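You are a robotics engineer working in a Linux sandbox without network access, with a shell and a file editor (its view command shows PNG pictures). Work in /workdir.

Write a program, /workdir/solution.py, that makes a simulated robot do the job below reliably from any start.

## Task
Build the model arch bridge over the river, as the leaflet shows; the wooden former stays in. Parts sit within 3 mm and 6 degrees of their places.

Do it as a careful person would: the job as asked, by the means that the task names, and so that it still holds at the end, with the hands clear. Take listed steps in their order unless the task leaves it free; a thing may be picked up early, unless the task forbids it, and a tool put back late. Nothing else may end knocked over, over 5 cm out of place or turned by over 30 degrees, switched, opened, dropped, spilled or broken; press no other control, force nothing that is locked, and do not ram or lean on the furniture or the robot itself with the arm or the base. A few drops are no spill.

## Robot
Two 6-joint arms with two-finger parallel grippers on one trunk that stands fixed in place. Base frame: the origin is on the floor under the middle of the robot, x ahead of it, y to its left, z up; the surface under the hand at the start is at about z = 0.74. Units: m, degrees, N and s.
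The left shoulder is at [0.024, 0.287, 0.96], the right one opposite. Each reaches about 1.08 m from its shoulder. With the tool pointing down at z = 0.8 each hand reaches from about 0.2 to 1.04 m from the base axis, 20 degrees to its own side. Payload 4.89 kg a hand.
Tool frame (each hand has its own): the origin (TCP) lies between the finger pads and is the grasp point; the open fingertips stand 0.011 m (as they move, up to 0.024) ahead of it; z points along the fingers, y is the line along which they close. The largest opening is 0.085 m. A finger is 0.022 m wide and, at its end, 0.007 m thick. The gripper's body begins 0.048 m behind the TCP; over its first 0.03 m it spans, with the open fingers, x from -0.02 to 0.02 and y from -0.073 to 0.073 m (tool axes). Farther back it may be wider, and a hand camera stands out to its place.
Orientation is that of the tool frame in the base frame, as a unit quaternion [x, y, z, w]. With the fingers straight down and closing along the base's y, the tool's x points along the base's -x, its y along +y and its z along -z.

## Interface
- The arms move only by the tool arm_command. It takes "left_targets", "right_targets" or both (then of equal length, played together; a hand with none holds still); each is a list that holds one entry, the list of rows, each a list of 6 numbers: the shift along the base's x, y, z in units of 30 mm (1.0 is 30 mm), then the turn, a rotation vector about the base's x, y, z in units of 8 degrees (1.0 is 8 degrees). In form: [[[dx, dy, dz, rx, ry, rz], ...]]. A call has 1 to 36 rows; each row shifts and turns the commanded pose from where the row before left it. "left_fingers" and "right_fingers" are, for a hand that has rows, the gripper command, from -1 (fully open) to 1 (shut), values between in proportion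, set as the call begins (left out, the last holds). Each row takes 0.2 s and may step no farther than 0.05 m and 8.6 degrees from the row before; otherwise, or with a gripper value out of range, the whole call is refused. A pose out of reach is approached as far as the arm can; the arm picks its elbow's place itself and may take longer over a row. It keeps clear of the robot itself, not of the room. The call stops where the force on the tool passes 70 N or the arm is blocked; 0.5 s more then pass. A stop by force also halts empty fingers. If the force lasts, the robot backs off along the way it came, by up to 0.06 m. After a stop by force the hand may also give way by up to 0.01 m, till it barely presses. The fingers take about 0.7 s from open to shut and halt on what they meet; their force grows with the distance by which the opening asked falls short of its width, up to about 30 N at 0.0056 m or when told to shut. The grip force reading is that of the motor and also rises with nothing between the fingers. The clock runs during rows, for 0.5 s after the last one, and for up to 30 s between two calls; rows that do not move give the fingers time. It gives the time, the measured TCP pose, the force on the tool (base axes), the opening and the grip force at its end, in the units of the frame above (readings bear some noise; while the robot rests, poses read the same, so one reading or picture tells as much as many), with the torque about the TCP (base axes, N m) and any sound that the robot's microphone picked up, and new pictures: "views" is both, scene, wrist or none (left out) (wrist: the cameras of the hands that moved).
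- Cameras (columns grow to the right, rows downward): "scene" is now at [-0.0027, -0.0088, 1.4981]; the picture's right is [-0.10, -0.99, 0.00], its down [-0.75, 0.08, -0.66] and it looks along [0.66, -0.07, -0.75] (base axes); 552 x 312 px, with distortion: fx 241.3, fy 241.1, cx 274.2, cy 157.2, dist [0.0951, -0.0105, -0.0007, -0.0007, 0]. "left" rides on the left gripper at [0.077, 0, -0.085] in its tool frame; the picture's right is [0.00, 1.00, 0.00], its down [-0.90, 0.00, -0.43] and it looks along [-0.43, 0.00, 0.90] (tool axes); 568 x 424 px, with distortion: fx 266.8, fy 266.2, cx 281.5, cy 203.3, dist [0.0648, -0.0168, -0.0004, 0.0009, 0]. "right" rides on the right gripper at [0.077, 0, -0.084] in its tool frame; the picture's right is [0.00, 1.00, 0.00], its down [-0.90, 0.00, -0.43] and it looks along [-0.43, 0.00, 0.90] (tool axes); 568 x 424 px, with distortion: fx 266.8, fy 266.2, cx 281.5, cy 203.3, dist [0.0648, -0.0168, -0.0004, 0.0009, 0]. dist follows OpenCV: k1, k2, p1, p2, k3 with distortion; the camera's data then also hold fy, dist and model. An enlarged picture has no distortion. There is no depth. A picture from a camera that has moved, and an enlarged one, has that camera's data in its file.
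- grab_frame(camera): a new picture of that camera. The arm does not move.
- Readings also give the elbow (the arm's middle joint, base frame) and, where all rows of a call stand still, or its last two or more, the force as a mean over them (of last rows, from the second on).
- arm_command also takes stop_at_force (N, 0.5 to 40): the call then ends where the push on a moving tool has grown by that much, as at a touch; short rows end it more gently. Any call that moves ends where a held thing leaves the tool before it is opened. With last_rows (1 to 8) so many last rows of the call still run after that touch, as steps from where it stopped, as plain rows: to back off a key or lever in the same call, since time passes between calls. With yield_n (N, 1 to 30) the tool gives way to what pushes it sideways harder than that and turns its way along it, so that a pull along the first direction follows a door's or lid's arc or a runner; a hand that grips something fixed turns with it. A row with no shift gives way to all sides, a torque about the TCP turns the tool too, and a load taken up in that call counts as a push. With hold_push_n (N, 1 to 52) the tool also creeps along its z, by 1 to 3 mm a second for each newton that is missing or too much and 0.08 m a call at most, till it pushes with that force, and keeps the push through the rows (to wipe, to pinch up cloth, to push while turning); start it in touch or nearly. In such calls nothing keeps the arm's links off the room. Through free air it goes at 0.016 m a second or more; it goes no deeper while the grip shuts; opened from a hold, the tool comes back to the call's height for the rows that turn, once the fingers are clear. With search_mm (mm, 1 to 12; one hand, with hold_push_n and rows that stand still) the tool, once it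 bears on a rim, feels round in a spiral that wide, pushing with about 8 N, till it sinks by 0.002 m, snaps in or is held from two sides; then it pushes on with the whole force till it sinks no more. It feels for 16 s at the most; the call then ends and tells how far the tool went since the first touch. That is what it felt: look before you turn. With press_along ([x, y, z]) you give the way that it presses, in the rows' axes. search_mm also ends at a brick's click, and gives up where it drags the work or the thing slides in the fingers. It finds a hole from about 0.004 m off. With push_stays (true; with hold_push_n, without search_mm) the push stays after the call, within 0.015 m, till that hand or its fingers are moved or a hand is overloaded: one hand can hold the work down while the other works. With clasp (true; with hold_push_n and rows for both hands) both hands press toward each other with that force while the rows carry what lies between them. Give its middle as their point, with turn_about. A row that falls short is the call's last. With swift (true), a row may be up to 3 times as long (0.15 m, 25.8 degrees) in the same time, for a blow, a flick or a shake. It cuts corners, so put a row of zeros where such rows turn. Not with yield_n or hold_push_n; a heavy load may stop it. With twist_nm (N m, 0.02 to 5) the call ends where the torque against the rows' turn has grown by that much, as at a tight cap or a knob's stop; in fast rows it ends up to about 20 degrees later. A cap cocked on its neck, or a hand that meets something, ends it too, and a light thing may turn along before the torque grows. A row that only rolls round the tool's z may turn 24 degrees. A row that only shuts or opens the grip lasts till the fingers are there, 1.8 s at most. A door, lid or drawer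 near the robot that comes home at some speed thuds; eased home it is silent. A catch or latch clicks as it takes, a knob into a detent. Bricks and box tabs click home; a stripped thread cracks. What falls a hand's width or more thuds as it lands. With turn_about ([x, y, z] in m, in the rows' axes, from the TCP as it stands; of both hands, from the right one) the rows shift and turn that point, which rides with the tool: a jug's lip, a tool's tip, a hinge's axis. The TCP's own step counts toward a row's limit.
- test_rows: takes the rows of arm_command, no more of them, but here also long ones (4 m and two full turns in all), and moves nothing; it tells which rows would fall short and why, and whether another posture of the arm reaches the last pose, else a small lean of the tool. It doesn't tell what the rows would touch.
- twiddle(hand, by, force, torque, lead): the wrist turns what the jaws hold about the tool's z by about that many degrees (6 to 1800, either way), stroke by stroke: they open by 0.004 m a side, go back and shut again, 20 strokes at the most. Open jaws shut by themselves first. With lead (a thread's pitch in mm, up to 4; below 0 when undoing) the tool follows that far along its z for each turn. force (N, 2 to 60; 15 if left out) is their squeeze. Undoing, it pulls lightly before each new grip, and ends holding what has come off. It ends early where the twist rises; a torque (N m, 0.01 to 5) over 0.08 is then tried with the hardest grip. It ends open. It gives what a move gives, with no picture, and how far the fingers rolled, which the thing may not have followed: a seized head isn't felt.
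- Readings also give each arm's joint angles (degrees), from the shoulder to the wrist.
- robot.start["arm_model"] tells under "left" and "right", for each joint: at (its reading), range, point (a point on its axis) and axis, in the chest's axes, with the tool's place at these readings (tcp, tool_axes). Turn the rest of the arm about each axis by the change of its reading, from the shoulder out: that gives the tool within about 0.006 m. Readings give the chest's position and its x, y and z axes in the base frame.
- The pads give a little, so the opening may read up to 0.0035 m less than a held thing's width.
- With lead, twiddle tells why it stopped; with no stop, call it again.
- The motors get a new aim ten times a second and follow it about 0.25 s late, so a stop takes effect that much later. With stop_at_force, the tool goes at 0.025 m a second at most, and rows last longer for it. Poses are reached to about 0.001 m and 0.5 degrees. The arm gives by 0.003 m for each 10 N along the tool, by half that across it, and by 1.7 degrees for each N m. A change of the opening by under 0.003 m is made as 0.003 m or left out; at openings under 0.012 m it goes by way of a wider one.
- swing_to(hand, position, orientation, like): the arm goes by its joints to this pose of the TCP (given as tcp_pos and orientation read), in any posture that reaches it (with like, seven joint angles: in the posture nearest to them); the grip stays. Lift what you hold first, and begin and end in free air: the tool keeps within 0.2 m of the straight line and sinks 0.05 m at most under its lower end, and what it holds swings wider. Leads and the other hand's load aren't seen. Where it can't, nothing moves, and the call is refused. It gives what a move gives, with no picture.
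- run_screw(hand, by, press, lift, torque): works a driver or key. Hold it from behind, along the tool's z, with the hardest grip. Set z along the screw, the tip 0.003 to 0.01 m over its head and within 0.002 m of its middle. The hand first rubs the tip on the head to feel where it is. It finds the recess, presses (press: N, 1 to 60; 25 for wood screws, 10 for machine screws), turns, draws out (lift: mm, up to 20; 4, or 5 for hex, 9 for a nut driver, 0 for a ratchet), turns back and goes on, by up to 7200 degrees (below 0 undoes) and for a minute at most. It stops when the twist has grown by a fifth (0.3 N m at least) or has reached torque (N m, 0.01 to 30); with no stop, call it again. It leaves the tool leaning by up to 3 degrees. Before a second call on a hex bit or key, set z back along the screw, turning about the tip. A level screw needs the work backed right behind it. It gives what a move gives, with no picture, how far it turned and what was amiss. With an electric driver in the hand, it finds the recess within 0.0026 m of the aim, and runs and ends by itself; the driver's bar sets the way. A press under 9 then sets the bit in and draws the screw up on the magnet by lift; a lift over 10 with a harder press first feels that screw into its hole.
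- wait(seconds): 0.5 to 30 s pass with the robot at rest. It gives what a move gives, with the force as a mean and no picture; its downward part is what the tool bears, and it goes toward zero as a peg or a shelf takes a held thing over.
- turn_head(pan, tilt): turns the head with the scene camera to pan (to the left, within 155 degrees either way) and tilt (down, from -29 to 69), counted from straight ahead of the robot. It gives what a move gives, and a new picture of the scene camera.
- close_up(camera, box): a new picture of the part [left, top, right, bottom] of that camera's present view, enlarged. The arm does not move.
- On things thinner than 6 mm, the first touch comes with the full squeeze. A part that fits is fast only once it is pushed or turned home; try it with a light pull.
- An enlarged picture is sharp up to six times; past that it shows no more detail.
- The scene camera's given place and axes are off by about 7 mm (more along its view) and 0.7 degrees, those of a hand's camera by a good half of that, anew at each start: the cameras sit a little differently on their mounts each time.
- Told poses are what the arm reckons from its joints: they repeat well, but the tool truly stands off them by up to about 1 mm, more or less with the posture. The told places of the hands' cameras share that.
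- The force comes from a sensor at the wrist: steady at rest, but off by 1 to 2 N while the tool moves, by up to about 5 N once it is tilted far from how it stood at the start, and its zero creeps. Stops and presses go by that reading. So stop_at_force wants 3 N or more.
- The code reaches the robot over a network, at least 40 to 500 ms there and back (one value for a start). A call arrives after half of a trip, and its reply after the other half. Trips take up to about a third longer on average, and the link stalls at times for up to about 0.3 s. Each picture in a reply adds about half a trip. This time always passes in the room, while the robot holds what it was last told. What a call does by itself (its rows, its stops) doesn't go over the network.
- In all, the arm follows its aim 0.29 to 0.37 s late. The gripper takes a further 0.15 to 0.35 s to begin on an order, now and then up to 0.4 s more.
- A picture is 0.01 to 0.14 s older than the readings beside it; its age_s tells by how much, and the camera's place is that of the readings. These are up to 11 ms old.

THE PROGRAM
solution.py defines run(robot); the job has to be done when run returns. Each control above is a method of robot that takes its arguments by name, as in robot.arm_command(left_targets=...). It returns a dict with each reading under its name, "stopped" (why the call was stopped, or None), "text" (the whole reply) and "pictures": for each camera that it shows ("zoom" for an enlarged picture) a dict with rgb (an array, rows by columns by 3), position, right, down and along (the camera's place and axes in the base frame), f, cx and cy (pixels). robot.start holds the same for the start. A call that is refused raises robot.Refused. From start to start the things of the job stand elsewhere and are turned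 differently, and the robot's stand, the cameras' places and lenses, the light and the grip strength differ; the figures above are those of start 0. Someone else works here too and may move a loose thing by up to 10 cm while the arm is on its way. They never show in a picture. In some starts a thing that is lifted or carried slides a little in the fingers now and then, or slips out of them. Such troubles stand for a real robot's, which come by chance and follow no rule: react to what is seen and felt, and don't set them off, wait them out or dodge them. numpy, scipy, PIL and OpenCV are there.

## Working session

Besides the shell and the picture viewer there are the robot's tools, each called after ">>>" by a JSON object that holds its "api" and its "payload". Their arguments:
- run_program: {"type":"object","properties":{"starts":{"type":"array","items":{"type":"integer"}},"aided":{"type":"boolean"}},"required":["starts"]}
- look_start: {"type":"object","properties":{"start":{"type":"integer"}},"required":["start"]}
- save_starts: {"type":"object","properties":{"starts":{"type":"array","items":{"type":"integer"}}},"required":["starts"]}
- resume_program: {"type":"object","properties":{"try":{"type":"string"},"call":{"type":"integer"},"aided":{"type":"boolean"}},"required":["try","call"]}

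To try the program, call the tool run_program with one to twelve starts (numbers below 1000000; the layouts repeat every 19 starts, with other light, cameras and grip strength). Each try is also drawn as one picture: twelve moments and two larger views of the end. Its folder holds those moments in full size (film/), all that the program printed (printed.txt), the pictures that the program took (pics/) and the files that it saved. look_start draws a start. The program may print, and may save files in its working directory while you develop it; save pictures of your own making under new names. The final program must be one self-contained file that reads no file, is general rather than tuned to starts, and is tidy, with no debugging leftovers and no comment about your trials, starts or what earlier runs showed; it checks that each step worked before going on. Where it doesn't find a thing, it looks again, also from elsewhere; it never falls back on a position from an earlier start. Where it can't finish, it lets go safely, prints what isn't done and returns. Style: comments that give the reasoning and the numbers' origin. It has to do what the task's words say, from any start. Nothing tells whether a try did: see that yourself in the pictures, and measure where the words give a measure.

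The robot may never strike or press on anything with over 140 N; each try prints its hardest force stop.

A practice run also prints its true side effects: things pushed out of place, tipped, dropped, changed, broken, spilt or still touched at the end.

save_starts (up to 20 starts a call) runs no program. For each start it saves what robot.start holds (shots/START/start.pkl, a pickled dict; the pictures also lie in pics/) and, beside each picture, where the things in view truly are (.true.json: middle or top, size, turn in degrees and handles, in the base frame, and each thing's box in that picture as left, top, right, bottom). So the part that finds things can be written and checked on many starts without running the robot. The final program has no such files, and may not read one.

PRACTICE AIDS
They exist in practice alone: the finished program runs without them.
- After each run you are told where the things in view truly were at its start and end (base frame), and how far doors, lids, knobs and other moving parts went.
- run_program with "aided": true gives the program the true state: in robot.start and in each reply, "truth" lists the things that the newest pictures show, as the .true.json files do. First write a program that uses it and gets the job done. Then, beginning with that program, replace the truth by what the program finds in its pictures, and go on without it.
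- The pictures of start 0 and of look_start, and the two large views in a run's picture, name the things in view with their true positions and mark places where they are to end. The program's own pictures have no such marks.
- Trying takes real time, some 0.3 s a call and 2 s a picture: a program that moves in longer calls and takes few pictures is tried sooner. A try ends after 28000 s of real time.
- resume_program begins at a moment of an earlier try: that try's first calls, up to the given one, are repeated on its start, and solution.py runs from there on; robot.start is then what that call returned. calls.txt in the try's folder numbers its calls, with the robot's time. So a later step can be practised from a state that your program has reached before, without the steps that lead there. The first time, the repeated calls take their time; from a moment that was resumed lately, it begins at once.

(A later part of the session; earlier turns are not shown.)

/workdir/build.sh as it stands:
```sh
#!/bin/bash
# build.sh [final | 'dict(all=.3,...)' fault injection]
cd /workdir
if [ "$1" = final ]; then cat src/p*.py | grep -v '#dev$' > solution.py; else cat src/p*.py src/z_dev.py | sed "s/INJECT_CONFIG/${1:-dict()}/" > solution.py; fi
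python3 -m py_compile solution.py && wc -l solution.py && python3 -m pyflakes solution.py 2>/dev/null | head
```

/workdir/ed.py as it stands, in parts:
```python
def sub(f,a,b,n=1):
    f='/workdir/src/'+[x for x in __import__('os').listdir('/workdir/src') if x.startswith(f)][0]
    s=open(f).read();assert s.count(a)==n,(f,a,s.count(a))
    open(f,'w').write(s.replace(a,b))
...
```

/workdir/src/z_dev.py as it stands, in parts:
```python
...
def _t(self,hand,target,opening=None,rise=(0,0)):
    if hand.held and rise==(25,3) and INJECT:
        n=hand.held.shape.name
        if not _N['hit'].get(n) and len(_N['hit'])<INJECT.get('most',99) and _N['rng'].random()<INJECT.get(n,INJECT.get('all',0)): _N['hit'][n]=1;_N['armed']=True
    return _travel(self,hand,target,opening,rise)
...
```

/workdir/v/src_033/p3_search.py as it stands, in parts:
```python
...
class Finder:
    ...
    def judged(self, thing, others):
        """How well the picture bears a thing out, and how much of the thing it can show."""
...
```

```bash
cd /workdir; cat src/p6_job.py
```

```text
# ------------------------------------------------------------ the workplace

def in_seat(seen, due, slack=0.0):
    """Whether a part lies in its seat, with a margin to the task's 3 mm and 6 degrees.

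    A part on a pocket's rim, or a tree that leans in its hole, has a corner over
    4.5 mm off. The wedges have no pockets and can be off by any amount.
    """
    return (apart(seen, due) < 3.2 + slack and seen.pose[2, 2] > 0
            and (seen.shape not in WEDGES or norm(seen.middle - due.middle) < 2.4))


def box_round(things, margin):
    corners = np.vstack([thing.corners for thing in things])
    return (corners[:, None] + margin * np.vstack([np.eye(3), -np.eye(3)])).reshape(-1, 3)


class Workplace:
    """What stands where, and how the robot gets about and finds that out."""

    def __init__(self, robot):
        self.head = Head(robot, "scene")
        self.hands = {1: Hand(robot, "left", 1), -1: Hand(robot, "right", -1)}
        self.base = None
        self.fixtures, self.loose, self.built = [], [], []
        self.mistaken = []  # things that turned out not to be where they were seen
        self.setbacks = 0  # troubles since the last part was seated

    @property
    def table(self):
        return self.base.pose[2, 3] if self.base else TABLE

    def things(self, but=None):
        return [thing for thing in self.fixtures + self.loose + self.built if thing is not but]

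    def missing(self):
        counts = {shape: number - sum(thing.shape is shape for thing in self.loose + self.built)
                  for shape, number in KIT.items()}
        return {shape: number for shape, number in counts.items() if number > 0}

    def travel(self, hand, target, opening=None, rise=(0, 0)):
        """Take a hand to a pose. The other one is parked first, unless it holds something."""
        other, things = self.hands[-hand.side], self.things()
        if other.held:
            things += [other.load, Thing(gripper(other.opening).shape, other.tool)]
        elif target is not hand.home:
            self.park(other)
        widest = max(hand.opening, opening or 0)
        # An empty hand keeps over the trees, in case one stands elsewhere by now.
        way = way_between(hand.side, hand.aim, target, widest, things, self.table,
                          hand.held, rise, floor=0 if hand.held else self.table + 145)
        came_from, hand.came_from = hand.came_from, None
        if way is None and (hand.held or came_from is None):
            raise Trouble(f"no free way for the {hand.name} hand")
        if way is None:  # from a tight spot, it goes back the way it came
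            hand.move(came_from, tolerance=8)
            return self.travel(hand, target, opening, rise)
        if widest > hand.opening + 5 and room_at(hand.side, hand.aim, widest, cloud_of(things)) < 8:
            hand.move(way[0], tolerance=8)  # clear of things before the fingers spread
        hand.move(*way, tolerance=8, **({} if opening is None else hand.fingers(opening)))
        hand.came_from = way[-2]

    def park(self, *hands):
        for hand in hands or self.hands.values():
            if not hand.parked:
                self.travel(hand, hand.home)

    def view_from(self, hand, target, distance, heading, leans, aside=0.0):
        """Bring a hand's camera over a target, at the first lean that the arm can reach."""
        outward, points = unit((target - (60, 420 * hand.side, 0)) * (1, 1, 0)), cloud_of(self.things())
        for lean, swing in itertools.product(leans, (0, 20, -20, 40, -40)):
            sight = unit(outward * np.tan(np.radians(lean)) + Y * aside - Z)
            tool = hand.viewpoint(target, distance, sight, heading + swing)
            if (room_at(hand.side, tool, 85, points) > 25 and gripper(85).lowest(tool) > self.table + 125
                    and Posture(hand.side, tool).stretch < STRETCH - 8):
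                self.travel(hand, tool, 85)
                return True
        return False

    def find_base(self):
        self.park()
        for pan, tilt in ((0, 46), (25, 46), (-25, 46), (0, 60)):
            self.head.face(pan, tilt)
            frame = turn(Z * pan) @ shift(z=TABLE)
            places = grid(frame, (450, 1000), (-350, 350))
            view = self.head.look(places, 0.45)
            self.head.grey = grey_in(view, grid(frame, (600, 900), (-250, 250)))
            found = search([Finder(view, self.head.grey, places.mean(0))], {BASE: 1}, places, [])
            note("base", view, found)  #dev
            if found:
                self.base = fitted([view], found[0], [], ON_TABLE, reaches=(8, 5, 3, 2, 1))
                return
        raise Trouble("the base is nowhere in view")

    def calibrate(self):
        """Find each hand camera's mount and the base's pose from views all round the base."""
        # Until the leaflet has been found, the hands assume that it stands right behind the mat.
        self.fixtures = [self.base, Thing(LEAFLET, self.base.pose @ shift(y=-170))]
        places, shots = grid(self.base.pose, (-40, 40), (-40, 40)), []
        for hand in self.hands.values():
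            for heading, distance, leans in ((-90, 250, (0, 15, 30)), (0, 270, (45, 35)), (90, 250, (0, 15, 30)),
                                             (180, 270, (0, 15, 30)), (0, 420, (10, 20, 30))):
                if self.view_from(hand, self.base.middle, distance, heading * hand.side, leans):
                    view = hand.look(box_round([self.base], 35))
                    hand.grey = grey_in(view, grid(self.base.pose, (-170, 170), (-120, 100)))
                    guesses = Finder(view, hand.grey, self.base.middle).candidates(BASE, np.eye(4), places, 3)
                    seen = max((fitted([view], guess, [], (6, 6, 6, 1, 1, 3), reaches=(8, 5, 3, 2, 1))
                                for guess in guesses), key=lambda thing: thing.score)
                    note("calibrate", view, [seen], seen.score)  #dev
                    if seen.score > 0.6:
                        shots.append((hand, view, view.camera, seen.middle))
            if sum(shot[0] is hand for shot in shots) < 3:
                raise Trouble(f"the {hand.name} hand doesn't see the base from enough sides")
        start = shift(*(np.mean([shot[3] for shot in shots], axis=0) - self.base.middle) * (1, 1, 0)) @ self.base.pose

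        def arrange(values):
            base = Thing(BASE, start @ shift(*values[12:15]) @ turn(Z * values[15]))
            mounts = {1: nudge(values[:6]), -1: nudge(values[6:12])}
            return [(view, shift(*hand.side * values[16:]) @ told @ mounts[hand.side], base)
                    for hand, view, told, _ in shots]

        # Two mounts, the base, and half of what the arms differ by. The spreads
        # of mounts and arms are the robot's own figures.
        values, support = fit(arrange, [3, 3, 5, 0.5, 0.5, 0.5] * 2 + [5, 5, 1, 1] + [0.5] * 3,
                              reaches=(8, 6, 4, 2.5, 1.5, 1, 0.7))
        note("mounts", values, support, arrange(values)[0][2].middle, difference(np.eye(4), arrange(values)[0][2].pose)[5])  #dev
        if support < 0.6:
            raise Trouble("the hands' views of the base don't agree")
        for hand, mount in ((self.hands[1], values[:6]), (self.hands[-1], values[6:12])):
            hand.mount, hand.offset = nudge(mount), hand.side * values[16:]
            hand.aim = shift(*hand.offset) @ hand.aim
        seen, self.base.pose = self.base.middle, arrange(values)[0][2].pose
        # At the base's distance the head's 0.7 degrees count twice as much as its 7 mm, so it is
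        # turned to agree with the hands. Each later look at the base refines that.
        sights = unit(apply(inv(self.head.told()), np.array([seen, self.base.middle])))
        self.head.mount = turn(np.degrees(np.cross(*sights)))

    def align(self, view, spread):
        """Correct a view's camera on the base. Returns the change."""
        camera = view.camera
        return nudge(fit(lambda values: [(view, camera @ nudge(values), self.base)], spread, self.built)[0])

    def hand_finder(self, side, about, heading=0, aside=0.0, size=250):
        """A list with a finder for a hand's picture of the table round a point, empty if out of reach."""
        hand, about = self.hands[side], np.r_[about[:2], self.table]
        if not self.view_from(hand, about, 180 + size, heading, (0, 10, 20, 30, 40), aside):
            return []
        view = hand.look(grid(pose(about), (-size, size), (-size, size), size), 280 / size)
        self.align(view, [0.7] * 3 + [0.1] * 3)
        return [Finder(view, hand.grey, about)]

    def head_finder(self, points, detail):
        """A list with a finder for the head's picture of the points."""
        self.park()
        view = self.head.look(np.vstack([points, box_round([self.base], 20)]), detail)
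        self.head.mount = self.head.mount @ self.align(view, [4, 4, 6, 0.4, 0.4, 0.4])
        return [Finder(view, self.head.grey, self.base.middle)]

    def whole_finder(self):
        return self.head_finder(apply(self.base.pose, block((-520, 380), (-270, 340), (0, 110))), 0.8)

    def survey(self):
        """Find the fixtures and the parts, which all stand upright at first."""
        frame = self.base.pose
        finders = [finder for side in (-1, 1) for finder in self.hand_finder(side, apply(frame, (170 * side, 20, 0)))]
        finders += self.whole_finder()
        self.fixtures = [self.base]
        self.fixtures += search(finders[-1:], {LEAFLET: 1}, grid(frame, (-200, 200), (-280, -120)), self.fixtures)
        self.fixtures += search(finders[-1:], {RACK: 1, STAND: 1}, grid(frame, (-520, 380), (-150, 150)), self.fixtures)
        self.loose = search(finders, KIT, grid(frame, *WORKPLACE), self.fixtures)
        for finder in finders:  #dev
            note("survey", finder.view, self.things())  #dev
        self.find_missing(CONVINCING)

    def outlooks(self):
        """Finders with their places: the head's, then the hands' from behind, beside and before the base."""
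        whole = self.whole_finder()
        yield whole, grid(self.base.pose, *WORKPLACE)
        for (x, y, heading), side in itertools.product(((100, -120, -90), (260, 0, 90), (130, 220, 0)), (1, -1)):
            about = apply(self.base.pose, (x * side, y, 0))
            yield self.hand_finder(side, about, heading * side) + whole, grid(pose(about), (-220, 220), (-220, 220))

    def close_outlook(self, site, size):
        """Finders for the table round a site, and its places. Views from either side see past the bridge."""
        site = np.r_[site[:2], self.table]
        side, square = 1 if site[1] > 0 else -1, grid(pose(site), (-size, size), (-size, size))
        finders = self.hand_finder(side, site, 0, -0.35 * side, size)
        finders += self.hand_finder(-side, site, 0, 0.35 * side, size)
        finders += self.head_finder(np.vstack([square, square + 110 * Z]), 1.1)
        for finder in finders:  #dev
            note("stock", finder.view, self.things(), "grey", finder.grey, "site", site, len(self.fixtures), len(self.loose))  #dev
        return finders, square

    def sightings(self, finders, places):
        """What the finders take for missing parts, which may lie in any way; less so where that has misled."""
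        found = search(finders, self.missing(), places, self.things(), fallen=True)
        note("missing", finders[0].view, found, [rest_of(thing) for thing in found])  #dev
        for thing in found:
            if thing.score < CERTAIN:
                thing.score -= 0.04 * sum(other.shape is thing.shape and norm(other.middle - thing.middle) < 35
                                          for other in self.mistaken)
        return found

    def find_missing(self, least, *at_hand):
        """Look for missing parts, in the outlooks at hand and then all over."""
        doubtful, sites = [], []
        for finders, places in itertools.chain(at_hand, self.outlooks()) if self.missing() else ():
            for thing in self.sightings(finders, places):
                # In only two views, a known thing's edges can pass for another that lies on it.
                borrowed = len(finders) < 3 and any(touching(other, thing) for other in self.things())
                (self.loose if thing.score >= CERTAIN and not borrowed else doubtful).append(thing)
            if not self.missing():
                return
        # Since nothing better has turned up, the best of the doubtful ones get a closer look.
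        for thing in sorted(doubtful, key=lambda thing: -thing.score):
            if thing.shape in self.missing() and all(norm(thing.middle - site) > 70 for site in sites):
                sites.append(thing.middle)
        found = [thing for site in sites[:3] for thing in self.sightings(*self.close_outlook(site, 130))]
        for thing in sorted(found, key=lambda thing: -thing.score):
            if thing.score > least and thing.shape in self.missing() and has_room(thing, self.things()):
                self.loose.append(thing)
                note("doubtful", thing.shape.name, thing.score, thing.middle)  #dev

    def on_model(self, thing):
        return over_base(apply(inv(self.base.pose), thing.cloud), -3).any()

    def recheck(self, finders, thing):
        """Forget a part that the pictures don't show; a built one that has left its seat is loose again."""
        others, views, built = self.things(thing), [finder.view for finder in finders], thing in self.built
        covered = any(overlap(Thing(thing.shape, shift(z=height) @ thing.pose), other)
                      for other in others for height in (10, 20))
        if not built:
            seen = thing if covered else nearby(views, thing, others)
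        elif not covered:
            seen = refound(views, thing, others)
        elif thing.shape in WEDGES:
            seen = slid_out(finders, thing, others)
        else:
            return  # it is caught between a pocket or peg and what lies on it
        (score, shown), unmoved = (verdict(finders, refitted(finders, each, others), others) for each in (seen, thing))
        if unmoved[0] > score + 0.1:  # the edges alone have led the fit astray
            seen, (score, shown) = thing, unmoved
        note("recheck", thing.shape.name, built, score, shown, seen.score, apart(seen, thing), norm(seen.middle - thing.middle), covered)  #dev
        # Where little of a part shows, it scores down to 0.4 and can't be measured.
        gone = shown > (0.15 if built else 0.7) and score < (0.3 if covered or shown < 1.5 else LIKELY)
        # The parts under a built one add up to 1 mm to its offset.
        moved = score > CONVINCING and (covered or shown > 0.7) and not (built and in_seat(seen, thing, slack=1))
        if gone or moved:
            (self.built if built else self.loose).remove(thing)
        if moved:
            self.loose.append(seen)

    def take_stock(self, site):
        """Check the parts round a place where something may have moved, and look for missing ones."""
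< truncated lines 257-451 >
...ingers met something on the way down to the {thing.shape.name}", thing.middle)
        if not hand.grip(thing.shape, grasp, tool):
            hand.open_to(opening)
            hand.move(raised(tool, lift))
            raise self.not_there(thing, f"the fingers didn't shut on the {thing.shape.name}'s width")
        self.loose.remove(thing)

    def two_views(self, hand, shown, guides):
        """Views of things by a hand and by the head, and how the guides lie off their places in them."""
        near = hand.look(box_round(shown, 30))
        far = self.head.look(box_round(shown, 45), screens=hand.screens)
        frame, far_camera = pose(shown[-1].middle), far.camera

        def offset(values):
            return frame @ shift(*values[:3]) @ turn(Z * values[3]) @ inv(frame)

        def arrange(values):
            cameras = (near, near.camera), (far, offset(values) @ far_camera @ shift(*values[4:]))
            return [(view, camera, Thing(thing.shape, offset(values) @ thing.pose))
                    for view, camera in cameras for thing in guides]

        rest = [thing for thing in self.things() if thing not in guides] + shown[:1]
        values, _ = fit(arrange, [1.2, 1.2, 0.6, 0.3, 1, 1, 1], rest, reaches=(3, 2, 1.5, 1, 0.7))
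        note("guides", values, _)  #dev
        return [near, far], offset(values)

    def measure_grip(self, hand, goal, guides):
        """Measure how the held thing sits. Returns the goal, corrected on its guides in the same pictures."""
        tool, load = hand.tool, hand.load
        views, offset = self.two_views(hand, [load, Thing(load.shape, goal)], guides)
        # The pads let a thing slide along them and turn about their axis, a round one about
        # any. Its weight does most of that, so the leaps spread downward.
        stiff = 0.4 if load.shape.alike else 1.5
        down = unit(-tool[2, :3] * (1, 0, 1))
        leaps = np.array([np.r_[sunk * down + across * np.cross(Y, down), turned * Y] for sunk, across, turned
                          in itertools.product((0, 5, 10), (0, -5, 5), (0, -5, 5, -10, 10))])
        seen = load
        # Where the two cameras disagree, the hand's counts alone, though it is less sure of the distance.
        for used, far, doubt in ((views, 1, 0), (views, 2, 0), (views[:1], 1, 0.12)):
            if seen.score < 0.8:
                other = best_fit(used, load, self.things(), (2, 0.8, 2, stiff, 3, stiff), tool, far * leaps)
                other.score -= doubt
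                seen = max(seen, other, key=lambda thing: thing.score)
        if guides:  # over its seat, the head sees the side of a deck or a parapet well
            seen = right_way_up([Finder(views[1], self.head.grey, seen.middle)], seen, self.things())
        note("over", views[0], [seen] + [Thing(t.shape, offset @ t.pose) for t in guides], difference(hand.held.pose, inv(tool) @ seen.pose), seen.score)  #dev
        note("overhead", views[1], [seen] + [Thing(t.shape, offset @ t.pose) for t in guides])  #dev
        hand.held = Thing(load.shape, inv(tool) @ (seen if seen.score > GOOD_FIT else load).pose, seen.score)
        return offset @ goal

    def lower(self, hand, put, beyond):
        """Lower the held thing until it bears. Returns how far it stays above its place."""
        hand.move(shift(z=HOVER - 8) @ put, stop_at_force=12)
        free = hand.force  #dev
        hand.feel(shift(z=-beyond) @ put, 0.7, 10)
        note("seat", difference(put, hand.tool), hand.force - free)  #dev
        return hand.tool[2, 3] - put[2, 3]

    def let_go(self, hand, opening):
        hand.play([shift(z=1.0) @ hand.aim])  # takes most of the push off, so that nothing springs away
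        hand.open_to(hand.width + 4)  # the pads still keep a tree from tipping while it settles
        hand.open_to(opening)
        hand.move(raised(hand.aim, HOVER + 25))

    def seat(self, hand, move):
        """Put the held part home in its seat, and check it there."""
        shape, place = hand.held.shape, move.put @ move.grasp.grip
        # A parapet goes where the deck's grooves are, the rest by the base and what stands on it.
        guides = [thing for thing in [self.base] + self.built if thing.shape is DECK or shape is not PARAPET]
        points = cloud_of(self.things(), place[:3, 3])
        # The pockets take a part from 1.4 mm off; their rims stand 3.5 mm or more over the seats.
        for sidestep in ((0, 0), (0, 0), (1.5, 0), (-1.5, 0), (0, 1.5), (0, -1.5)):
            put = shift(*sidestep) @ self.measure_grip(hand, place, guides) @ inv(hand.held.pose)
            room = min(room_at(hand.side, shift(z=height) @ put, move.release, points) for height in (0, HOVER))
            if hand.held.score < GOOD_FIT or room < 0.5:
                raise Trouble(f"the {shape.name} can't be seated as it sits in the fingers")
            if self.lower(hand, put, 2.5) < 2:
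                break
            hand.move(shift(z=HOVER) @ put)
        else:
            raise Trouble(f"the {shape.name} doesn't go home", place[:3, 3])
        self.let_go(hand, move.release)
        thing = Thing(shape, move.goal)
        views, offset = self.two_views(hand, [thing], guides)
        due = Thing(shape, offset @ thing.pose)
        seen = refound(views, due, self.things())
        note("placed", views[0], [seen], seen.score, apart(seen, due), seen.middle - due.middle, difference(due.pose, seen.pose)[3:])  #dev
        note("placedhead", views[1], [seen])  #dev
        self.built.append(thing)
        if seen.score < 0.65 or not in_seat(seen, due):
            raise Trouble(f"the {shape.name} doesn't look right in its seat", thing.middle)
        self.setbacks = 0

    def set_down(self, hand, move):
        """Put the held thing on the table, and check it there."""
        shape, place = hand.held.shape, move.put @ move.grasp.grip
        self.measure_grip(hand, place, [])
        self.lower(hand, place @ inv(hand.held.pose), 3)
        self.let_go(hand, move.release)
        thing = settled(Thing(shape, place), self.table)
        self.loose.append(thing)
        self.confirm(hand, thing)

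    def carry(self, move):
        hand, seats = self.hands[move.side], [seat for _, seats in self.steps for seat in seats]
        note("move", move.thing.shape.name, hand.name, move.thing.middle, rest_of(move.thing), move.cost, "to", move.goal[:3, 3], move.grasp.tool is not None and move.grasp.tool[:3, 2], move.put[:3, 2], move.opening, move.release)  #dev
        if not hand.held:
            self.pick(hand, move.thing, move.grasp, move.opening)
            if self.on_model(move.thing):
                self.sites.append(self.base.middle)  # it may have hidden some damage
        over = shift(z=HOVER) @ move.put @ move.grasp.grip @ inv(hand.held.pose)
        self.travel(hand, shift(z=CREEP) @ over, rise=(25, 0))
        touched = hand.feel(over, 2, 6)  # a hard press on a part's edge would flick it away
        hand.move(shift(z=CREEP) @ over if touched else over, tolerance=8)
        (self.seat if any(move.goal is seat for seat in seats) else self.set_down)(hand, move)

    def unload(self, hand, seats=()):
        """Bring what a hand holds to one of the seats if it can be done, or else to the table."""
        options = [Grasp(None, hand.held.pose, hand.width)], [(0, hand.side)]
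        move = (self.to_seat([hand.load], seats, self.things(), options)
                or self.to_table(hand.load, np.inf, self.things(), options))
        if move:
            return self.carry(move)
        # It sits too oddly in the fingers for any of its rests, so it is lowered as it is and left to settle.
        spots = self.free_spots(hand.load, self.things())
        _, spot = spots[self.setbacks % len(spots)]
        self.travel(hand, shift(*(spot - hand.load.middle) * (1, 1, 0)) @ hand.aim)
        self.sites.append(spot)
        self.put_down_here(hand)

    def put_down_here(self, hand):
        """Lower the held thing onto whatever is under it."""
        hand.feel(shift(z=self.table - 2 - hand.load.corners[:, 2].min()) @ hand.aim, 3, 5)
        self.let_go(hand, hand.width + 9)

    def hand_over(self, thing, side, give, opening, place, take):
        """Pass a thing from hand to hand, which turns it about an axis that no single grasp can."""
        giver, taker, shape = self.hands[side], self.hands[-side], thing.shape
        note("handover", shape.name, giver.name, thing.middle, place[:3, 3], give.grip[:3, 3], take.grip[:3, 3])  #dev
        self.pick(giver, thing, give, opening)
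        self.travel(giver, place @ inv(giver.held.pose), rise=(25, 0))
        self.measure_grip(giver, place, [])
        self.travel(taker, giver.load.pose @ inv(take.grip) @ shift(z=-80), take.width + 20)
        taker.move(taker.aim @ shift(z=40))
        giver.play([giver.aim])
        view = taker.look(box_round([giver.load], 20))
        view.screens += giver.screens
        seen = fitted([view], giver.load, [], (2, 2, 2, 2, 2, 2))
        note("taking", view, [seen], seen.score, difference(giver.load.pose, seen.pose))  #dev
        tool = seen.pose @ inv(take.grip)
        taker.move(tool @ shift(z=-40))
        if taker.feel(tool, 4, 10) or not taker.grip(shape, take, tool):
            taker.open_to(take.width + 20)
            taker.move(tool @ shift(z=-80))
            raise Trouble(f"the {taker.name} hand couldn't take the {shape.name} over")
        giver.open_to(give.width + 20)
        giver.move(giver.aim @ shift(z=-80))
        self.park(giver)
        needed, seats = self.open_steps()[0]
        self.unload(taker, seats if needed is shape else ())

    def drag(self, thing, side, tool, slide, place):
        """Slide a thing over the table with the rubber of the shut fingertips."""
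        hand, before = self.hands[side], Thing(thing.shape, thing.pose)
        note("drag", thing.shape.name, hand.name, tool[:3, 3], tool[:3, 2], slide)  #dev
        self.travel(hand, shift(z=30) @ tool, 0)
        self.confirm(hand, thing)
        if apart(before, thing) > 5:
            raise Trouble(f"the {thing.shape.name} lies a little elsewhere")
        hand.move(shift(z=8) @ tool)
        free = hand.force
        hand.feel(shift(z=-2) @ tool, 0.7, 8)  # the arm gives 0.3 mm for each N
        note("press", hand.force - free, difference(tool, hand.tool))  #dev
        if (hand.force - free)[2] < 1.5:
            hand.move(shift(z=30) @ tool)
            raise self.not_there(thing, f"the fingertips felt no {thing.shape.name}")
        hand.feel(shift(*slide) @ hand.aim, 4, 20)
        note("dragged", hand.force - free, difference(tool, hand.tool))  #dev
        hand.move(shift(z=30) @ hand.aim)
        thing.pose = place
        self.confirm(hand, thing)

    def push(self, thing, side, tool, slide):
        """Shove a thing with the shut fingertips; it then has to be found again."""
        hand = self.hands[side]
        note("push", thing.shape.name, hand.name, tool[:3, 3], tool[:3, 2], slide)  #dev
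        self.travel(hand, shift(z=45) @ tool, 0)
        if not hand.feel(tool, 4, 8):
            hand.feel(shift(*slide) @ tool, 4, 8)  # a loose part slides at under 2 N
            hand.play([shift(*-3 * unit(slide)) @ hand.aim])
        hand.move(shift(z=45) @ hand.aim)
        self.loose.remove(thing)
        raise Trouble(f"the {thing.shape.name} had to be shoved clear", thing.middle + slide)

    # -- the whole

    def next_part(self):
        shape, seats = self.open_steps()[0]
        if not any(thing.shape is shape for thing in self.loose):
            self.find_missing(LIKELY)
        if not any(thing.shape is shape for thing in self.loose):
            self.mistaken.clear()  # one of them may have been given up too soon
            raise Trouble(f"no {shape.name} is to be seen", self.base.middle)
        for thing, seat in itertools.product(self.loose, seats):
            if thing.shape is shape and in_seat(thing, Thing(shape, seat)):  # it has fallen into place
                self.loose.remove(thing)
                self.built.append(Thing(shape, seat))
                return
        # If a part has been knocked out, those of the later steps come off again. The trees stand clear.
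        number = next(k for k, (_, step) in enumerate(self.steps) if any(seat is seats[0] for seat in step))
        later = [seat for _, step in self.steps[number + 1:-1] for seat in step]
        for thing in self.built[:]:
            if any(thing.pose is seat for seat in later):
                self.built.remove(thing)
                self.loose.append(Thing(thing.shape, thing.pose.copy()))
        action = next(filter(None, self.choices(shape, seats)), None)
        if not action:
            # They may have been seen wrongly, so they are looked for anew.
            self.loose = [thing for thing in self.loose if thing.shape is not shape]
            raise Trouble(f"no {shape.name} can be brought to its seat", self.base.middle)
        action()

    def advance(self):
        """Do the next thing that is due."""
        holders = [hand for hand in self.hands.values() if hand.held]
        if self.preparations:
            self.preparations[0]()
            del self.preparations[0]
        elif holders:
            self.unload(holders[0])
        elif self.sites:
            self.take_stock(self.sites[0])
            del self.sites[0]
        else:
            self.next_part()
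            if not self.open_steps():
                self.sites.append(self.base.middle)

    def attempt(self, action, *arguments):
        try:
            action(*arguments)
        except Trouble as trouble:
            print(f"Setback: {trouble}.")
            note("TROUBLE", trouble)  #dev
            self.setbacks += 1
            if trouble.site is not None and not self.preparations:
                self.sites.append(trouble.site)
        except (ValueError, cv2.error) as error:  # a picture with nothing to fit mustn't end the job
            print(f"Setback: a picture couldn't be read ({error}).")
            import traceback; note("CRASH", traceback.format_exc())  #dev
            self.setbacks += 1

    def build(self):
        # The 15 parts take about 20 rounds; the rest is for setbacks.
        for _ in range(100):
            if self.setbacks > 10 or not (self.preparations or self.sites or self.open_steps()):
                break
            self.attempt(self.advance)
        for hand in self.hands.values():
            for ending in (self.unload, self.put_down_here):
                if hand.held:
                    self.attempt(ending, hand)
            self.attempt(self.park, hand)
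        if self.preparations:
            print("Not done: the whole bridge.")
        for shape, seats in self.open_steps():
            print(f"Not done: {len(seats)} x {shape.name}.")
        note("end", len(self.built), __import__("resource").getrusage(0).ru_maxrss // 1024)  #dev


def run(robot):
    Builder(robot).build()
```

```bash
cd /workdir; sed -n 250,455p src/p6_job.py
```

```text
        if gone or moved:
            (self.built if built else self.loose).remove(thing)
        if moved:
            self.loose.append(seen)

    def take_stock(self, site):
        """Check the parts round a place where something may have moved, and look for missing ones."""
        finders, square = self.close_outlook(site, 200)
        for thing in self.loose[::-1]:
            self.recheck(finders, thing)
        self.find_missing(CONVINCING, (finders, square))
        # What hasn't turned up may lie on the model and hide the built parts.
        if self.built and (self.setbacks > 2 or not self.missing()):
            if norm((site - self.base.middle)[:2]) > 150:  # from there the hands didn't see all of the model
                finders, square = self.close_outlook(self.base.middle, 200)
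            for thing in self.built[::-1]:
                self.recheck(finders, thing)
            self.find_missing(CONVINCING, (finders, square))


# ----------------------------------------------------------------- the job

GOOD_FIT = 0.72  # a true fit of a held part has over 0.8 of its edges confirmed


class Builder(Workplace):
    def __init__(self, robot):
        super().__init__(robot)
        self.preparations = [self.find_base, self.calibrate, self.survey, self.lay_out]
        self.steps = []    # (shape, seats in the room)
        self.sites = []    # places that want a look, since something may have moved there
        self.random = np.random.default_rng(0)

    def lay_out(self):
        self.steps = [(shape, [self.base.pose @ seat for seat in seats]) for shape, seats in STEPS]

    def open_steps(self):
        """The steps that aren't done, each with its empty seats."""
        steps = [(shape, [seat for seat in seats if not any(thing.pose is seat for thing in self.built)])
                 for shape, seats in self.steps]
        return [step for step in steps if step[1]]

    # -- choosing a carry

    def options(self, thing):
        """A thing's grasps and the hands for it. After setbacks, chance brings other choices up."""
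        found, scatter = grasps(thing, self.table), 3 * np.clip(self.setbacks - 1, 0, 4)
        for grasp in found:
            grasp.cost += self.random.uniform(0, scatter)
        return found, [(1.5 * hand.parked + self.random.uniform(0, scatter), side)
                       for side, hand in self.hands.items()]

    def first(self, offers, others, accept=lambda move: True):
        """The first of the offered moves that has a free way. Of much the same moves only one is tried."""
        tried = set()
        for move in itertools.islice(offers, 1000):
            kind = move.thing, move.side, id(move.goal), *move.put[:2, 0].round()
            if len(tried) > 10:
                break
            if kind in tried:
                continue
            tried.add(kind)
            start = self.hands[move.side].aim if move.grasp.tool is None else move.grasp.tool
            if way_between(move.side, start, shift(z=HOVER + CREEP) @ move.put, move.grasp.width,
                           [thing for thing in others if thing is not move.thing], self.table,
                           Thing(move.thing.shape, move.grasp.grip), (25, 0)) and accept(move):
                return move
        return None

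    def to_seat(self, things, seats, others, options=None):
        goals, offers = [(0, seat) for seat in seats], []
        for thing in things:
            found, sides = options or self.options(thing)
            rest = [other for other in others if other is not thing]
            offers.append(moves(thing, found, goals, rest, self.table, sides))
        return self.first(heapq.merge(*offers), others)

    def free_spots(self, thing, others):
        """(cost, point) for the roomiest spots on the table before the base."""
        places = grid(self.base.pose, (-260, 260), (40, 280), 20)
        places = places[(places[:, 0] > 430) & (norm((places - thing.middle)[:, :2], axis=1) > 40)]
        room = KDTree(cloud_of(others)[:, :2]).query(places[:, :2])[0]
        costs = (thing.shape.radius + 90 - room).clip(0) / 6 + norm(places - thing.middle, axis=1) / 100
        spots = []
        for k in np.argsort(costs):
            if len(spots) < 5 and all(norm(places[k] - spot) > 70 for _, spot in spots):
                spots.append((costs[k], places[k]))
        return spots

    def to_table(self, thing, most_turns, others, options=None, accept=lambda move: True):
        """A carry to a free spot that leaves the thing as near to upright as can be."""
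        shape, near = thing.shape, KDTree(cloud_of(others)[:, :2])
        found, sides = options or self.options(thing)
        for turns in sorted(set(turns_needed(shape))):
            if turns > most_turns:
                break
            goals = []
            for rest in itertools.compress(rests(shape), np.equal(turns_needed(shape), turns)):
                yaws = range(0, 360, 30) if turns or shape.alike else [0]
                for (cost, spot), yaw in itertools.product(self.free_spots(thing, others), yaws):
                    goal = Thing(shape, pose(spot) @ turn(Z * yaw) @ landing(thing, rest))
                    if (near.query(goal.cloud[::10, :2])[0].min() > 20
                            and abs(apply(inv(self.base.pose), goal.corners)[:, 0]).max() < 300):
                        goals.append((cost, goal.pose))
            move = self.first(moves(thing, found, goals, others, self.table, sides), others, accept)
            if move:
                return move
        return None

    def onward(self, thing, seats, others):
        """An action that seats a thing or brings it nearer to upright, or None."""
        turns = turns_needed(thing.shape)[rest_of(thing)]
        move = self.to_seat([thing], seats, others)
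        if np.isinf(turns) and not move:
            for _, spot in self.free_spots(thing, others):
                for plan in handovers(thing, others, self.table, spot):
                    return functools.partial(self.hand_over, thing, *plan)
            return None
        move = move or self.to_table(thing, turns - 1, others)
        return move and functools.partial(self.carry, move)

    def aside(self, thing, accept=lambda move: True):
        """An action that takes a thing to a free spot, or None. Only off the model may it be tipped for that."""
        most_turns = np.inf if self.on_model(thing) else turns_needed(thing.shape)[rest_of(thing)]
        move = self.to_table(thing, most_turns, self.things(thing), accept=accept)
        return move and functools.partial(self.carry, move)

    def eases(self, relay, move, seats):
        """Whether setting a part down in between spares it an awkward carry to its seat."""
        better = self.to_seat([Thing(move.thing.shape, relay.goal)], seats, self.things(move.thing))
        return better and better.cost < move.cost - 10

    def choices(self, shape, seats):
        """What could be done next for a step, the best first; None for what turns out not to work."""
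        parts = [thing for thing in self.loose if thing.shape is shape]
        # Whatever lies on the model comes off first, the topmost before the rest.
        for thing in sorted(filter(self.on_model, self.loose), key=lambda thing: -thing.corners[:, 2].max()):
            if thing in parts and any(apart(thing, Thing(shape, seat)) < 15 for seat in seats):
                yield self.onward(thing, seats, self.things(thing))
            yield self.aside(thing)
        move = self.to_seat(parts, seats, self.things())
        if move and move.cost > 20:
            yield self.aside(move.thing, lambda relay: self.eases(relay, move, seats))
        yield move and functools.partial(self.carry, move)
        for thing in parts:
            yield self.onward(thing, seats, self.things(thing))
        for thing in parts:
            yield self.aside(thing, lambda move: self.onward(Thing(shape, move.goal), seats, self.things(thing)))
        for thing in parts:
            sites = np.array([thing.middle] + [seat[:3, 3] for seat in seats])
            distance = {other: KDTree(sites).query(other.cloud)[0].min() for other in self.loose if other is not thing}
            neighbours = [other for other in sorted(distance, key=distance.get) if distance[other] < 150]
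            # The nearest neighbours are thought away one after the other, till that helps.
            for count in range(1, min(len(neighbours), 5) + 1):
                rest = [other for other in self.things(thing) if other not in neighbours[:count]]
                if self.onward(thing, seats, rest) or self.to_table(thing, np.inf, rest):
                    yield self.aside(neighbours[count - 1])
                    break
        for thing in parts:
            best = min(drags(thing, self.things(thing), self.table), key=lambda way: way[0], default=None)
            yield best and functools.partial(self.drag, thing, *best[1:])
        # Where a shove leaves a thing can't be foreseen, so it waits till the parts have been seen anew.
        # It goes for a part itself, or else for what the part leans on.
        props = [other for other in self.loose if other not in parts and any(touching(other, part) for part in parts)]
        for thing in parts + props if self.setbacks > 1 else ():
            ways = list(itertools.islice(pushes(thing, self.things(thing), self.table), self.setbacks - 1))
            yield ways and functools.partial(self.push, thing, *ways[-1])

    # -- one carry

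    def not_there(self, thing, message):
        """Forget a loose thing. Returns the trouble to raise."""
        self.loose.remove(thing)
        self.mistaken.append(thing)
        return Trouble(message, thing.middle)

    def confirm(self, hand, thing):
        """Measure a loose thing with the hand's camera; it is forgotten if it isn't there."""
        view = hand.look(box_round([thing], 22))
        finder, others = Finder(view, hand.grey, thing.middle), self.things(thing)
        if finder.judged(thing, others)[1] < 0.45:
            return  # it is mostly hidden from here, so the fingers have to tell
        seen = nearby([view], thing, others)
        score = finder.judged(seen, others)[0]
        note("confirm", view, [seen], score, seen.score, difference(thing.pose, seen.pose)[[0, 1, 5]])  #dev
        # In the arm's shadow the colours fade, so a close fit of the edges may make up for them.
        if seen.score < max(0.6, 1.1 - score):
            raise self.not_there(thing, f"the {thing.shape.name} isn't where it was thought to be")
        upright_tree = not thing.shape.alike and not rest_of(thing)
        thing.pose = shift(*seen.middle - thing.middle) @ thing.pose if upright_tree else seen.pose

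    def pick(self, hand, thing, grasp, opening):
        lift, before = lift_over(thing, grasp), Thing(thing.shape, thing.pose)
        self.travel(hand, raised(grasp.tool, lift), opening)
        self.confirm(hand, thing)
        if apart(before, thing) > 5:
            raise Trouble(f"the {thing.shape.name} lies a little elsewhere")
        tool = thing.pose @ inv(before.pose) @ grasp.tool
        hand.move(raised(tool, lift))
        if hand.feel(tool, 4, 12):
            hand.move(raised(tool, lift))
            raise Trouble(f"the fingers met something on the way down to the {thing.shape.name}", thing.middle)
        if not hand.grip(thing.shape, grasp, tool):
            hand.open_to(opening)
            hand.move(raised(tool, lift))
            raise self.not_there(thing, f"the fingers didn't shut on the {thing.shape.name}'s width")
```

```bash
cd /workdir; cat src/p5_robot.py; diff <(cat src/p*.py | grep -v '#dev$') v/final_035.py
```

```text
# --------------------------------------------------------------- the robot

class Trouble(Exception):
    """A step didn't work. The message says what was seen or felt, `site` where things may have moved."""

    def __init__(self, message, site=None):
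        super().__init__(message)
        self.site = site


def camera_pose(picture):
    axes = Rotation.from_matrix(np.c_[picture["right"], picture["down"], picture["along"]])
    return pose(1000 * np.asarray(picture["position"]), axes.as_matrix())


class Camera:
    """Takes enlarged pictures, which are sharper than plain ones and free of distortion."""

    def __init__(self, robot, name):
        self.robot, self.name, self.plain = robot, name, robot.start["pictures"][name]
        self.mount = np.eye(4)  # from the told pose to the true one
        self.grey = None

    def told(self, picture=None):
        return camera_pose(self.plain)

    def look(self, points, detail=0.0, screens=()):
        """A view of the points, from as many pictures as `detail` pixels per mm take."""
        local = apply(inv(self.told() @ self.mount), points)
        flat = (local[:, :2] / local[:, 2:].clip(20)).clip(-1.3, 1.3)
        squared = (flat ** 2).sum(1, keepdims=True)
        k1, k2 = self.plain["dist"][:2]
        pixels = flat * (1 + k1 * squared + k2 * squared ** 2) * self.plain["f"] + (self.plain["cx"], self.plain["cy"])
        size = np.array(self.plain["rgb"].shape[1::-1])
        low, high = np.clip([pixels.min(0), pixels.max(0)], 0, size - 1)
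        counts = np.ceil((high - low) / size * detail * local[:, 2].mean() / self.plain["f"]).clip(1)
        half = np.maximum((high - low) / counts / 2 + 3, size / 12)  # six times is the most that helps
        views = []
        for tile in np.ndindex(*counts.astype(int)):
            middle = low + (np.add(tile, 0.5)) * (high - low) / counts
            box = np.clip([middle - half, middle + half], 0, size - 1).round().astype(int)
            picture = self.robot.close_up(camera=self.name, box=box.ravel().tolist())["pictures"]["zoom"]
            views.append(View(picture["rgb"], self.told(picture) @ self.mount, picture["f"],
                              (picture["cx"], picture["cy"]), screens))
        return stitched(views)


class Head(Camera):
    def face(self, pan, tilt):
        self.plain = self.robot.turn_head(pan=pan, tilt=tilt)["pictures"]["scene"]


class Hand(Camera):
    """One arm with its gripper and its camera."""

    def __init__(self, robot, name, side):
        super().__init__(robot, name)
        self.side, self.reply = side, robot.start
        self.offset = np.zeros(3)  # of the true tool from the told one
        self.aim = self.tool  # rows add up on the commanded pose, so it is tracked here
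        self.held = None       # a thing, with its pose in the tool's frame
        self.width = 0.0       # the opening at which the fingers shut on it
        self.empty = 0.0       # the opening under which it is gone
        self.came_from = None  # the last corner of the hand's last way
        self.home = pose((400, 580 * side, 1080), np.diag([-1.0, 1, -1]))  # out of the head's view

    @property
    def tool(self):
        return pose(1000 * np.array(self.reply[self.name + "_tcp_pos"]) + self.offset,
                    Rotation.from_quat(self.reply[self.name + "_orientation"]).as_matrix())

    @property
    def opening(self):
        return 1000 * self.reply[self.name + "_opening"]

    @property
    def force(self):
        return np.array(self.reply[self.name + "_wrist_force"])

    @property
    def parked(self):
        return norm(self.tool[:3, 3] - self.home[:3, 3]) < 20

    @property
    def load(self):
        """The held thing, with its pose in the room."""
        return Thing(self.held.shape, self.tool @ self.held.pose)

    @property
    def screens(self):
        """Hand and arm, as they hide things from other cameras."""
        return [(gripper(self.opening).solids, self.tool), (Posture(self.side, self.tool).solids, np.eye(4))]

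    def told(self, picture=None):
        # A picture's axes are told more finely than the tool's, but its place fits the TCP worse.
        lens = self.tool @ LENS
        return pose(lens[:3, 3], camera_pose(picture)[:3, :3]) if picture else lens

    def look(self, points, detail=0.0):
        fingers_and_palm = gripper(self.opening).solids[:5]
        return super().look(points, detail, [(fingers_and_palm, self.tool)])

    def play(self, poses, **options):
        """Pass through the poses, one each 0.2 s. Returns why the arm stopped early, or None."""
        rows = []
        for start, end in zip([self.aim] + poses, poses):
            row = difference(start, end) / (30, 30, 30, 8, 8, 8)
            parts = int(max(norm(row[:3]), norm(row[3:])) / 1.05) + 1  # a row may turn 8.6 degrees
            rows += [(row / parts).tolist()] * parts
        for first in range(0, len(rows), 36):
            try:
                self.reply = self.robot.arm_command(**{self.name + "_targets": [rows[first:first + 36]]}, **options)
            except self.robot.Refused as refusal:
                raise Trouble(f"the {self.name} arm refused: {refusal}") from refusal
            self.aim, stopped = self.tool, self.reply["stopped"]
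            if stopped:  #dev
                note("stopped", self.name, stopped[:70], self.force, self.tool[:3, 3], self.opening)  #dev
            if self.held and self.opening < self.empty:
                lost, self.held = self.load, None
                raise Trouble(f"the {lost.shape.name} is no longer in the fingers", lost.middle)
            if stopped:
                return stopped
        self.aim = poses[-1]
        return None

    def move(self, *corners, tolerance=3, **options):
        """Go through free air along straight lines, easing round the corners."""
        poses = []
        for start, end in zip((self.aim, *corners), corners):
            line = between(self.side, start, end, 15, 3.5)
            poses += line[:1] + line[2:-1:2] + line[-1:] * 2
        end = corners[-1]
        stopped = self.play(poses, **options)
        if not stopped and norm(difference(end, self.tool)) > 2:
            stopped = self.play([end] * 5)  # a stretched arm is slow to arrive
        if not stopped and norm(difference(end, self.tool)) > 2:
            self.aim = self.tool
            stopped = self.play([end] * 5)
        miss = difference(end, self.tool)
        if stopped or norm(miss) > tolerance:
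            self.aim = self.tool
            raise Trouble(stopped or f"the {self.name} arm fell short by {miss.round(1)}", self.tool[:3, 3])
        # Half of what is left counts as a lasting offset of the commanded pose.
        self.aim = shift(*miss[:3] / 2) @ pose(end[:3, 3], turn(miss[3:] / 2)[:3, :3] @ end[:3, :3])

    def feel(self, target, step, force):
        """Go straight to a pose in short rows, up to a push of `force` N."""
        return self.play(between(self.side, self.aim, target, step, 1), stop_at_force=force)

    def fingers(self, opening):
        """The option that asks for an opening; the command runs from 85.2 mm down to 0."""
        return {self.name + "_fingers": float(np.clip(1 - opening / 42.6, -1, 1))}

    def open_to(self, opening):
        self.held = None
        if self.play([self.aim] * 4, **self.fingers(opening)):
            self.play([self.aim] * 4)  # a touch that comes and goes ends a call before the fingers are there

    def grip(self, shape, grasp, tool):
        """Shut on a thing for which the hand should be at `tool`. False if the width is wrong."""
        # Jaws that are told to shut snap at a part that slips, and can shoot it far away. A squeeze of 5 mm
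        # gives about 20 N and is well over the 3 mm that is the jaws' least step; under that they chatter.
        self.open_to(grasp.width - 5)
        self.empty = grasp.width - 3
        note("shut", self.opening, grasp.width, self.force, difference(tool, self.tool))  #dev
        if self.empty < self.opening < grasp.width + 4:
            # The pads centre the thing between them; along them it keeps the arm's miss.
            miss = (inv(self.tool) @ tool)[:3, 3] * (1, 0, 1)
            self.held, self.width = Thing(shape, shift(*miss) @ grasp.grip), self.opening
        return self.held is not None

    def viewpoint(self, target, distance, sight, heading):
        """The tool pose whose camera sees a target along `sight`, with the fingers toward `heading`."""
        ahead = turn(Z * heading)[:3, 0]
        right = unit(np.cross(sight, ahead)) * -1
        # 6 degrees above the picture's middle, the target stays clear of the fingers.
        camera = pose(target - distance * sight, np.c_[right, np.cross(sight, right), sight]) @ turn(X * -6)
        return camera @ inv(LENS)
1082d1081
< CREEP = 12  # the end of the way down to there, on which a part that slips could be under the fingers
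1123a1123,1127
> def bulges(shape, width):
>     """Whether a grip is on a tree's crown, which can pop out of the fingers like a pip."""
>     return shape is TREE and width > 20
> 
> 
1139,1140c1143
<             # Grips can be shallower by this much, but a tree's crown would pop out of the last like a pip.
<             shorts = (0, 3) if shape is TREE and width > 20 else (0, 3, 7)
---
>             shorts = (0, 3) if bulges(shape, width) else (0, 3, 7)  # shallower grips
1333,1334d1335
<         if not thing.shape.alike and abs(unit(slide) @ flat.pose[:3, 2]) < 0.95:
<             continue  # a tree would roll out from under the fingertips
1597,1600c1598,1602
<         # Jaws that are told to shut snap at a part that slips, and can shoot it far away. A squeeze of 5 mm
<         # gives about 20 N and is well over the 3 mm that is the jaws' least step; under that they chatter.
<         self.open_to(grasp.width - 5)
<         self.empty = grasp.width - 3
---
>         # Jaws that are told to shut would shoot a crown far away if it slips. A squeeze of 4.5 mm gives
>         # about 20 N and is well over the 3 mm that is the jaws' least step; under that they chatter.
>         asked = grasp.width - 4.5 if bulges(shape, grasp.width) else 0
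>         self.open_to(asked)
>         self.empty = max(asked + 2, grasp.width - 4)
1916c1918
<             if way_between(move.side, start, shift(z=HOVER + CREEP) @ move.put, move.grasp.width,
---
>             if way_between(move.side, start, shift(z=HOVER) @ move.put, move.grasp.width,
1918c1920
<                            Thing(move.thing.shape, move.grasp.grip), (25, 0)) and accept(move):
---
>                            Thing(move.thing.shape, move.grasp.grip), (25, 3)) and accept(move):
2033,2034d2034
<         if finder.judged(thing, others)[1] < 0.45:
<             return  # it is mostly hidden from here, so the fingers have to tell
2155,2158c2155
<         over = shift(z=HOVER) @ move.put @ move.grasp.grip @ inv(hand.held.pose)
<         self.travel(hand, shift(z=CREEP) @ over, rise=(25, 0))
<         touched = hand.feel(over, 2, 6)  # a hard press on a part's edge would flick it away
<         hand.move(shift(z=CREEP) @ over if touched else over, tolerance=8)
---
>         self.travel(hand, shift(z=HOVER) @ move.put @ move.grasp.grip @ inv(hand.held.pose), rise=(25, 3))
2240d2236
<             self.mistaken.clear()  # one of them may have been given up too soon
```

```bash
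cd /workdir; cat t48.py; echo ------; cat t49.py; echo -----; cat t50.py; echo; grep -n "def judged" -A22 src/p3_search.py; cat ed.py
```

```text
from t45 import *
def s103():
    b,t,seat=scene(103%19,13);o=[x for x in b.loose if x is not t][0];b.loose.remove(o);b.built.append(Thing(TREE,b.steps[-1][1][0]))
    p=turn(Z*11)@turn(X*-88);x=Thing(TREE,p);t.pose=shift(*np.array([818,70,770])-x.middle)@p;t.pose=fall(t,b.things(t)).pose;return b,t
if __name__=='__main__':
    b,t=s103();print(t.middle,t.pose[:3,3],[x.middle for x in b.built[-1:]]);others=b.things(t)
    room=pick_room(t,others);G=grasps(t,740);print(len(G),'free',[(s,round(g.cost),g.width) for g in G for s in (1,-1) if room(s,g)][:10])
    t0=time.time()
    for w in sorted(drags(t,others,740),key=lambda w:w[0])[:12]: print(round(w[0],1),w[1],w[2][:3,3],w[3],'vis',visible(t,shift(z=30)@w[2],0,others))
    print(time.time()-t0)
    for w in itertools.islice(pushes(t,others,740),5): print('push',w[0],w[1][:3,3],w[2])
    for g in G:
        if g.width<10 and g.cost<14: print(round(g.cost,1),g.tool[:3,3].round(),g.tool[:3,2],g.tool[:3,0],[ (round(room_at(s,g.tool,14,cloud_of(others)),1)) for s in (1,-1)],round(gripper(17.4).room(g.tool,t.cloud),1))
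------
from t48 import *
b,t=s103();others=b.things(t);room=pick_room(t,others);G=grasps(t,740)
F=sorted([(round(g.cost+room(s,g)[0],1),s,g) for g in G for s in (1,-1) if room(s,g)],key=lambda x:x[0]);print(len(F))
for c,s,g in F[:8]: print(c,s,g.width,g.tool[:3,3].round(),g.tool[:3,2],g.tool[:3,0],room(s,g)[1],visible(t,raised(g.tool,lift_over(t,g)),room(s,g)[1],others))
t0=time.time();m=b.to_table(t,np.inf,others);print(m and (m.cost,m.side,m.grasp.width,m.goal[:3,3],rest_of(Thing(TREE,m.goal))),time.time()-t0)
t0=time.time();a=next(filter(None,b.choices(TREE,b.open_steps()[0][1])));print(a.func.__name__,time.time()-t0)
-----
# t50.py : share shown at confirm in recorded runs (no other things)
from dv import *
SH={s.name:s for s in list(KIT)};o={}
for f in glob.glob('runs/03[14]*/n*_confirm.pkl')+glob.glob('runs/026*/n*_confirm.pkl'):
    p=pickle.load(open(f,'rb'));v=View(p['rgb'],p['camera'],p['f'],p['centre'],p['screens']);t=Thing(SH[p['things'][0][0]],p['things'][0][1])
    sight=tuple(np.rint(8*unit(apply(inv(t.pose),v.eye)-t.shape.middle)));sp=outline(t.shape,sight)[1][:300]
    o.setdefault(t.shape.name,[]).append(v.sees(apply(t.pose,t.shape.spots[sp]),[]).mean())
for k,v in o.items(): print(k,len(v),np.sort(v)[:6])

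158:    def judged(self, thing, others):
159-        """How well the picture bears a thing out, and how much of the thing it can show."""
160-        shape, view = thing.shape, self.view
161-        sight = tuple(np.rint(8 * unit(apply(inv(thing.pose), view.eye) - shape.middle)))
162-        _, spots, materials = (part[:300] for part in outline(shape, sight))
163-        found = find_edges(view, thing, others, 2)
164-        if not found or not len(spots):
165-            return 0.0, 0.0
166-        miss = ((view.project(apply(thing.pose, found.points)) - found.pixels) * found.across).sum(1)
167-        agree = found.found & (np.abs(miss) < max(0.8 * found.scale, 1))
168-        points = apply(thing.pose, shape.spots[spots])
169-        shaded = shape.normals[spots] @ thing.pose[2, :3] < 0.6
170-        shares = self._look_up(self.shares, self.small.project(points), 2 * materials + shaded)
171-        seen = view.sees(points, others)
172-        return agree.mean() * np.sqrt(shares[seen].sum() / max(seen.sum(), 1)), seen.mean()
173-
174-
175-# True things score 0.65 to 0.95, or less if half hidden. Chance likenesses reach 0.4 among upright
176-# poses, 0.58 among all those in which a thing can fall, and 0.7 for the plain keystone on plain stone.
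177-LIKELY, CONVINCING, CERTAIN = 0.45, 0.6, 0.75
178-
179-
180-def refitted(finders, thing, others):
def sub(f,a,b,n=1):
    f='/workdir/src/'+[x for x in __import__('os').listdir('/workdir/src') if x.startswith(f)][0]
    s=open(f).read();assert s.count(a)==n,(f,a,s.count(a))
    open(f,'w').write(s.replace(a,b))
def cut(f,a,b,new):
    "replace from the start of a up to the start of b"
    f='/workdir/src/'+[x for x in __import__('os').listdir('/workdir/src') if x.startswith(f)][0]
    s=open(f).read();assert s.count(a)==1,(a,s.count(a));i=s.index(a);j=s.index(b,i+1) if b else len(s)
    open(f,'w').write(s[:i]+new+s[j:])
```

```bash
cd /workdir; python3 - <<'E'
from ed import *
sub('p6','''        if finder.judged(thing, others)[1] < 0.45:
            return  # it is mostly hidden from here, so the fingers have to tell
''','''        if finder.judged(thing, others)[1] < 0.35:  # the fingers alone hide half of a long part at the most
            return  # it is too well hidden from here, so the fingers have to tell
''')
sub('z_','rise==(25,3)','rise[0]==25')
E
./build.sh; cp -r src v/src_040; time python3 t49.py 2>&1 | tail -12; grep -n "CREEP" src/*.py
```

```text
2410 solution.py
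30
34.6 1 8.4 [829.  33. 782.] [-0.22 -0.19 -0.96] [ 0.23 -0.96  0.13] 17.4 0.9466666666666667
34.6 1 8.4 [829.  33. 782.] [-0.22 -0.19 -0.96] [-0.23  0.96 -0.13] 17.4 1.0
36.2 1 8.4 [828.  42. 782.] [-0.22 -0.19 -0.96] [ 0.23 -0.96  0.13] 14.4 0.8633333333333333
36.2 1 8.4 [828.  42. 782.] [-0.22 -0.19 -0.96] [-0.23  0.96 -0.13] 14.4 1.0
37.5 1 8.4 [828.  40. 782.] [-0.24 -0.12 -0.96] [ 0.22 -0.97  0.07] 17.4 0.9166666666666666
37.5 1 8.4 [828.  40. 782.] [-0.24 -0.12 -0.96] [-0.22  0.97 -0.07] 17.4 1.0
37.8 1 8.4 [829.  42. 786.] [-0.22 -0.19 -0.96] [ 0.23 -0.96  0.13] 17.4 0.9166666666666666
37.8 1 8.4 [829.  42. 786.] [-0.22 -0.19 -0.96] [-0.23  0.96 -0.13] 17.4 1.0
(np.float64(40.64812254487098), 1, 8.4, array([524.24, 100.87, 752.23]), 1) 27.302236318588257
carry 29.441315412521362
src/p4_plan.py:142:CREEP = 12  # the end of the way down to there, on which a part that slips could be under the fingers
src/p6_job.py:313:            if way_between(move.side, start, shift(z=HOVER + CREEP) @ move.put, move.grasp.width,
src/p6_job.py:562:        self.travel(hand, shift(z=CREEP) @ over, rise=(25, 0))
src/p6_job.py:564:        hand.move(shift(z=CREEP) @ over if touched else over, tolerance=8)
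real	1m11.523s
user	1m10.856s
sys	0m0.639s
```

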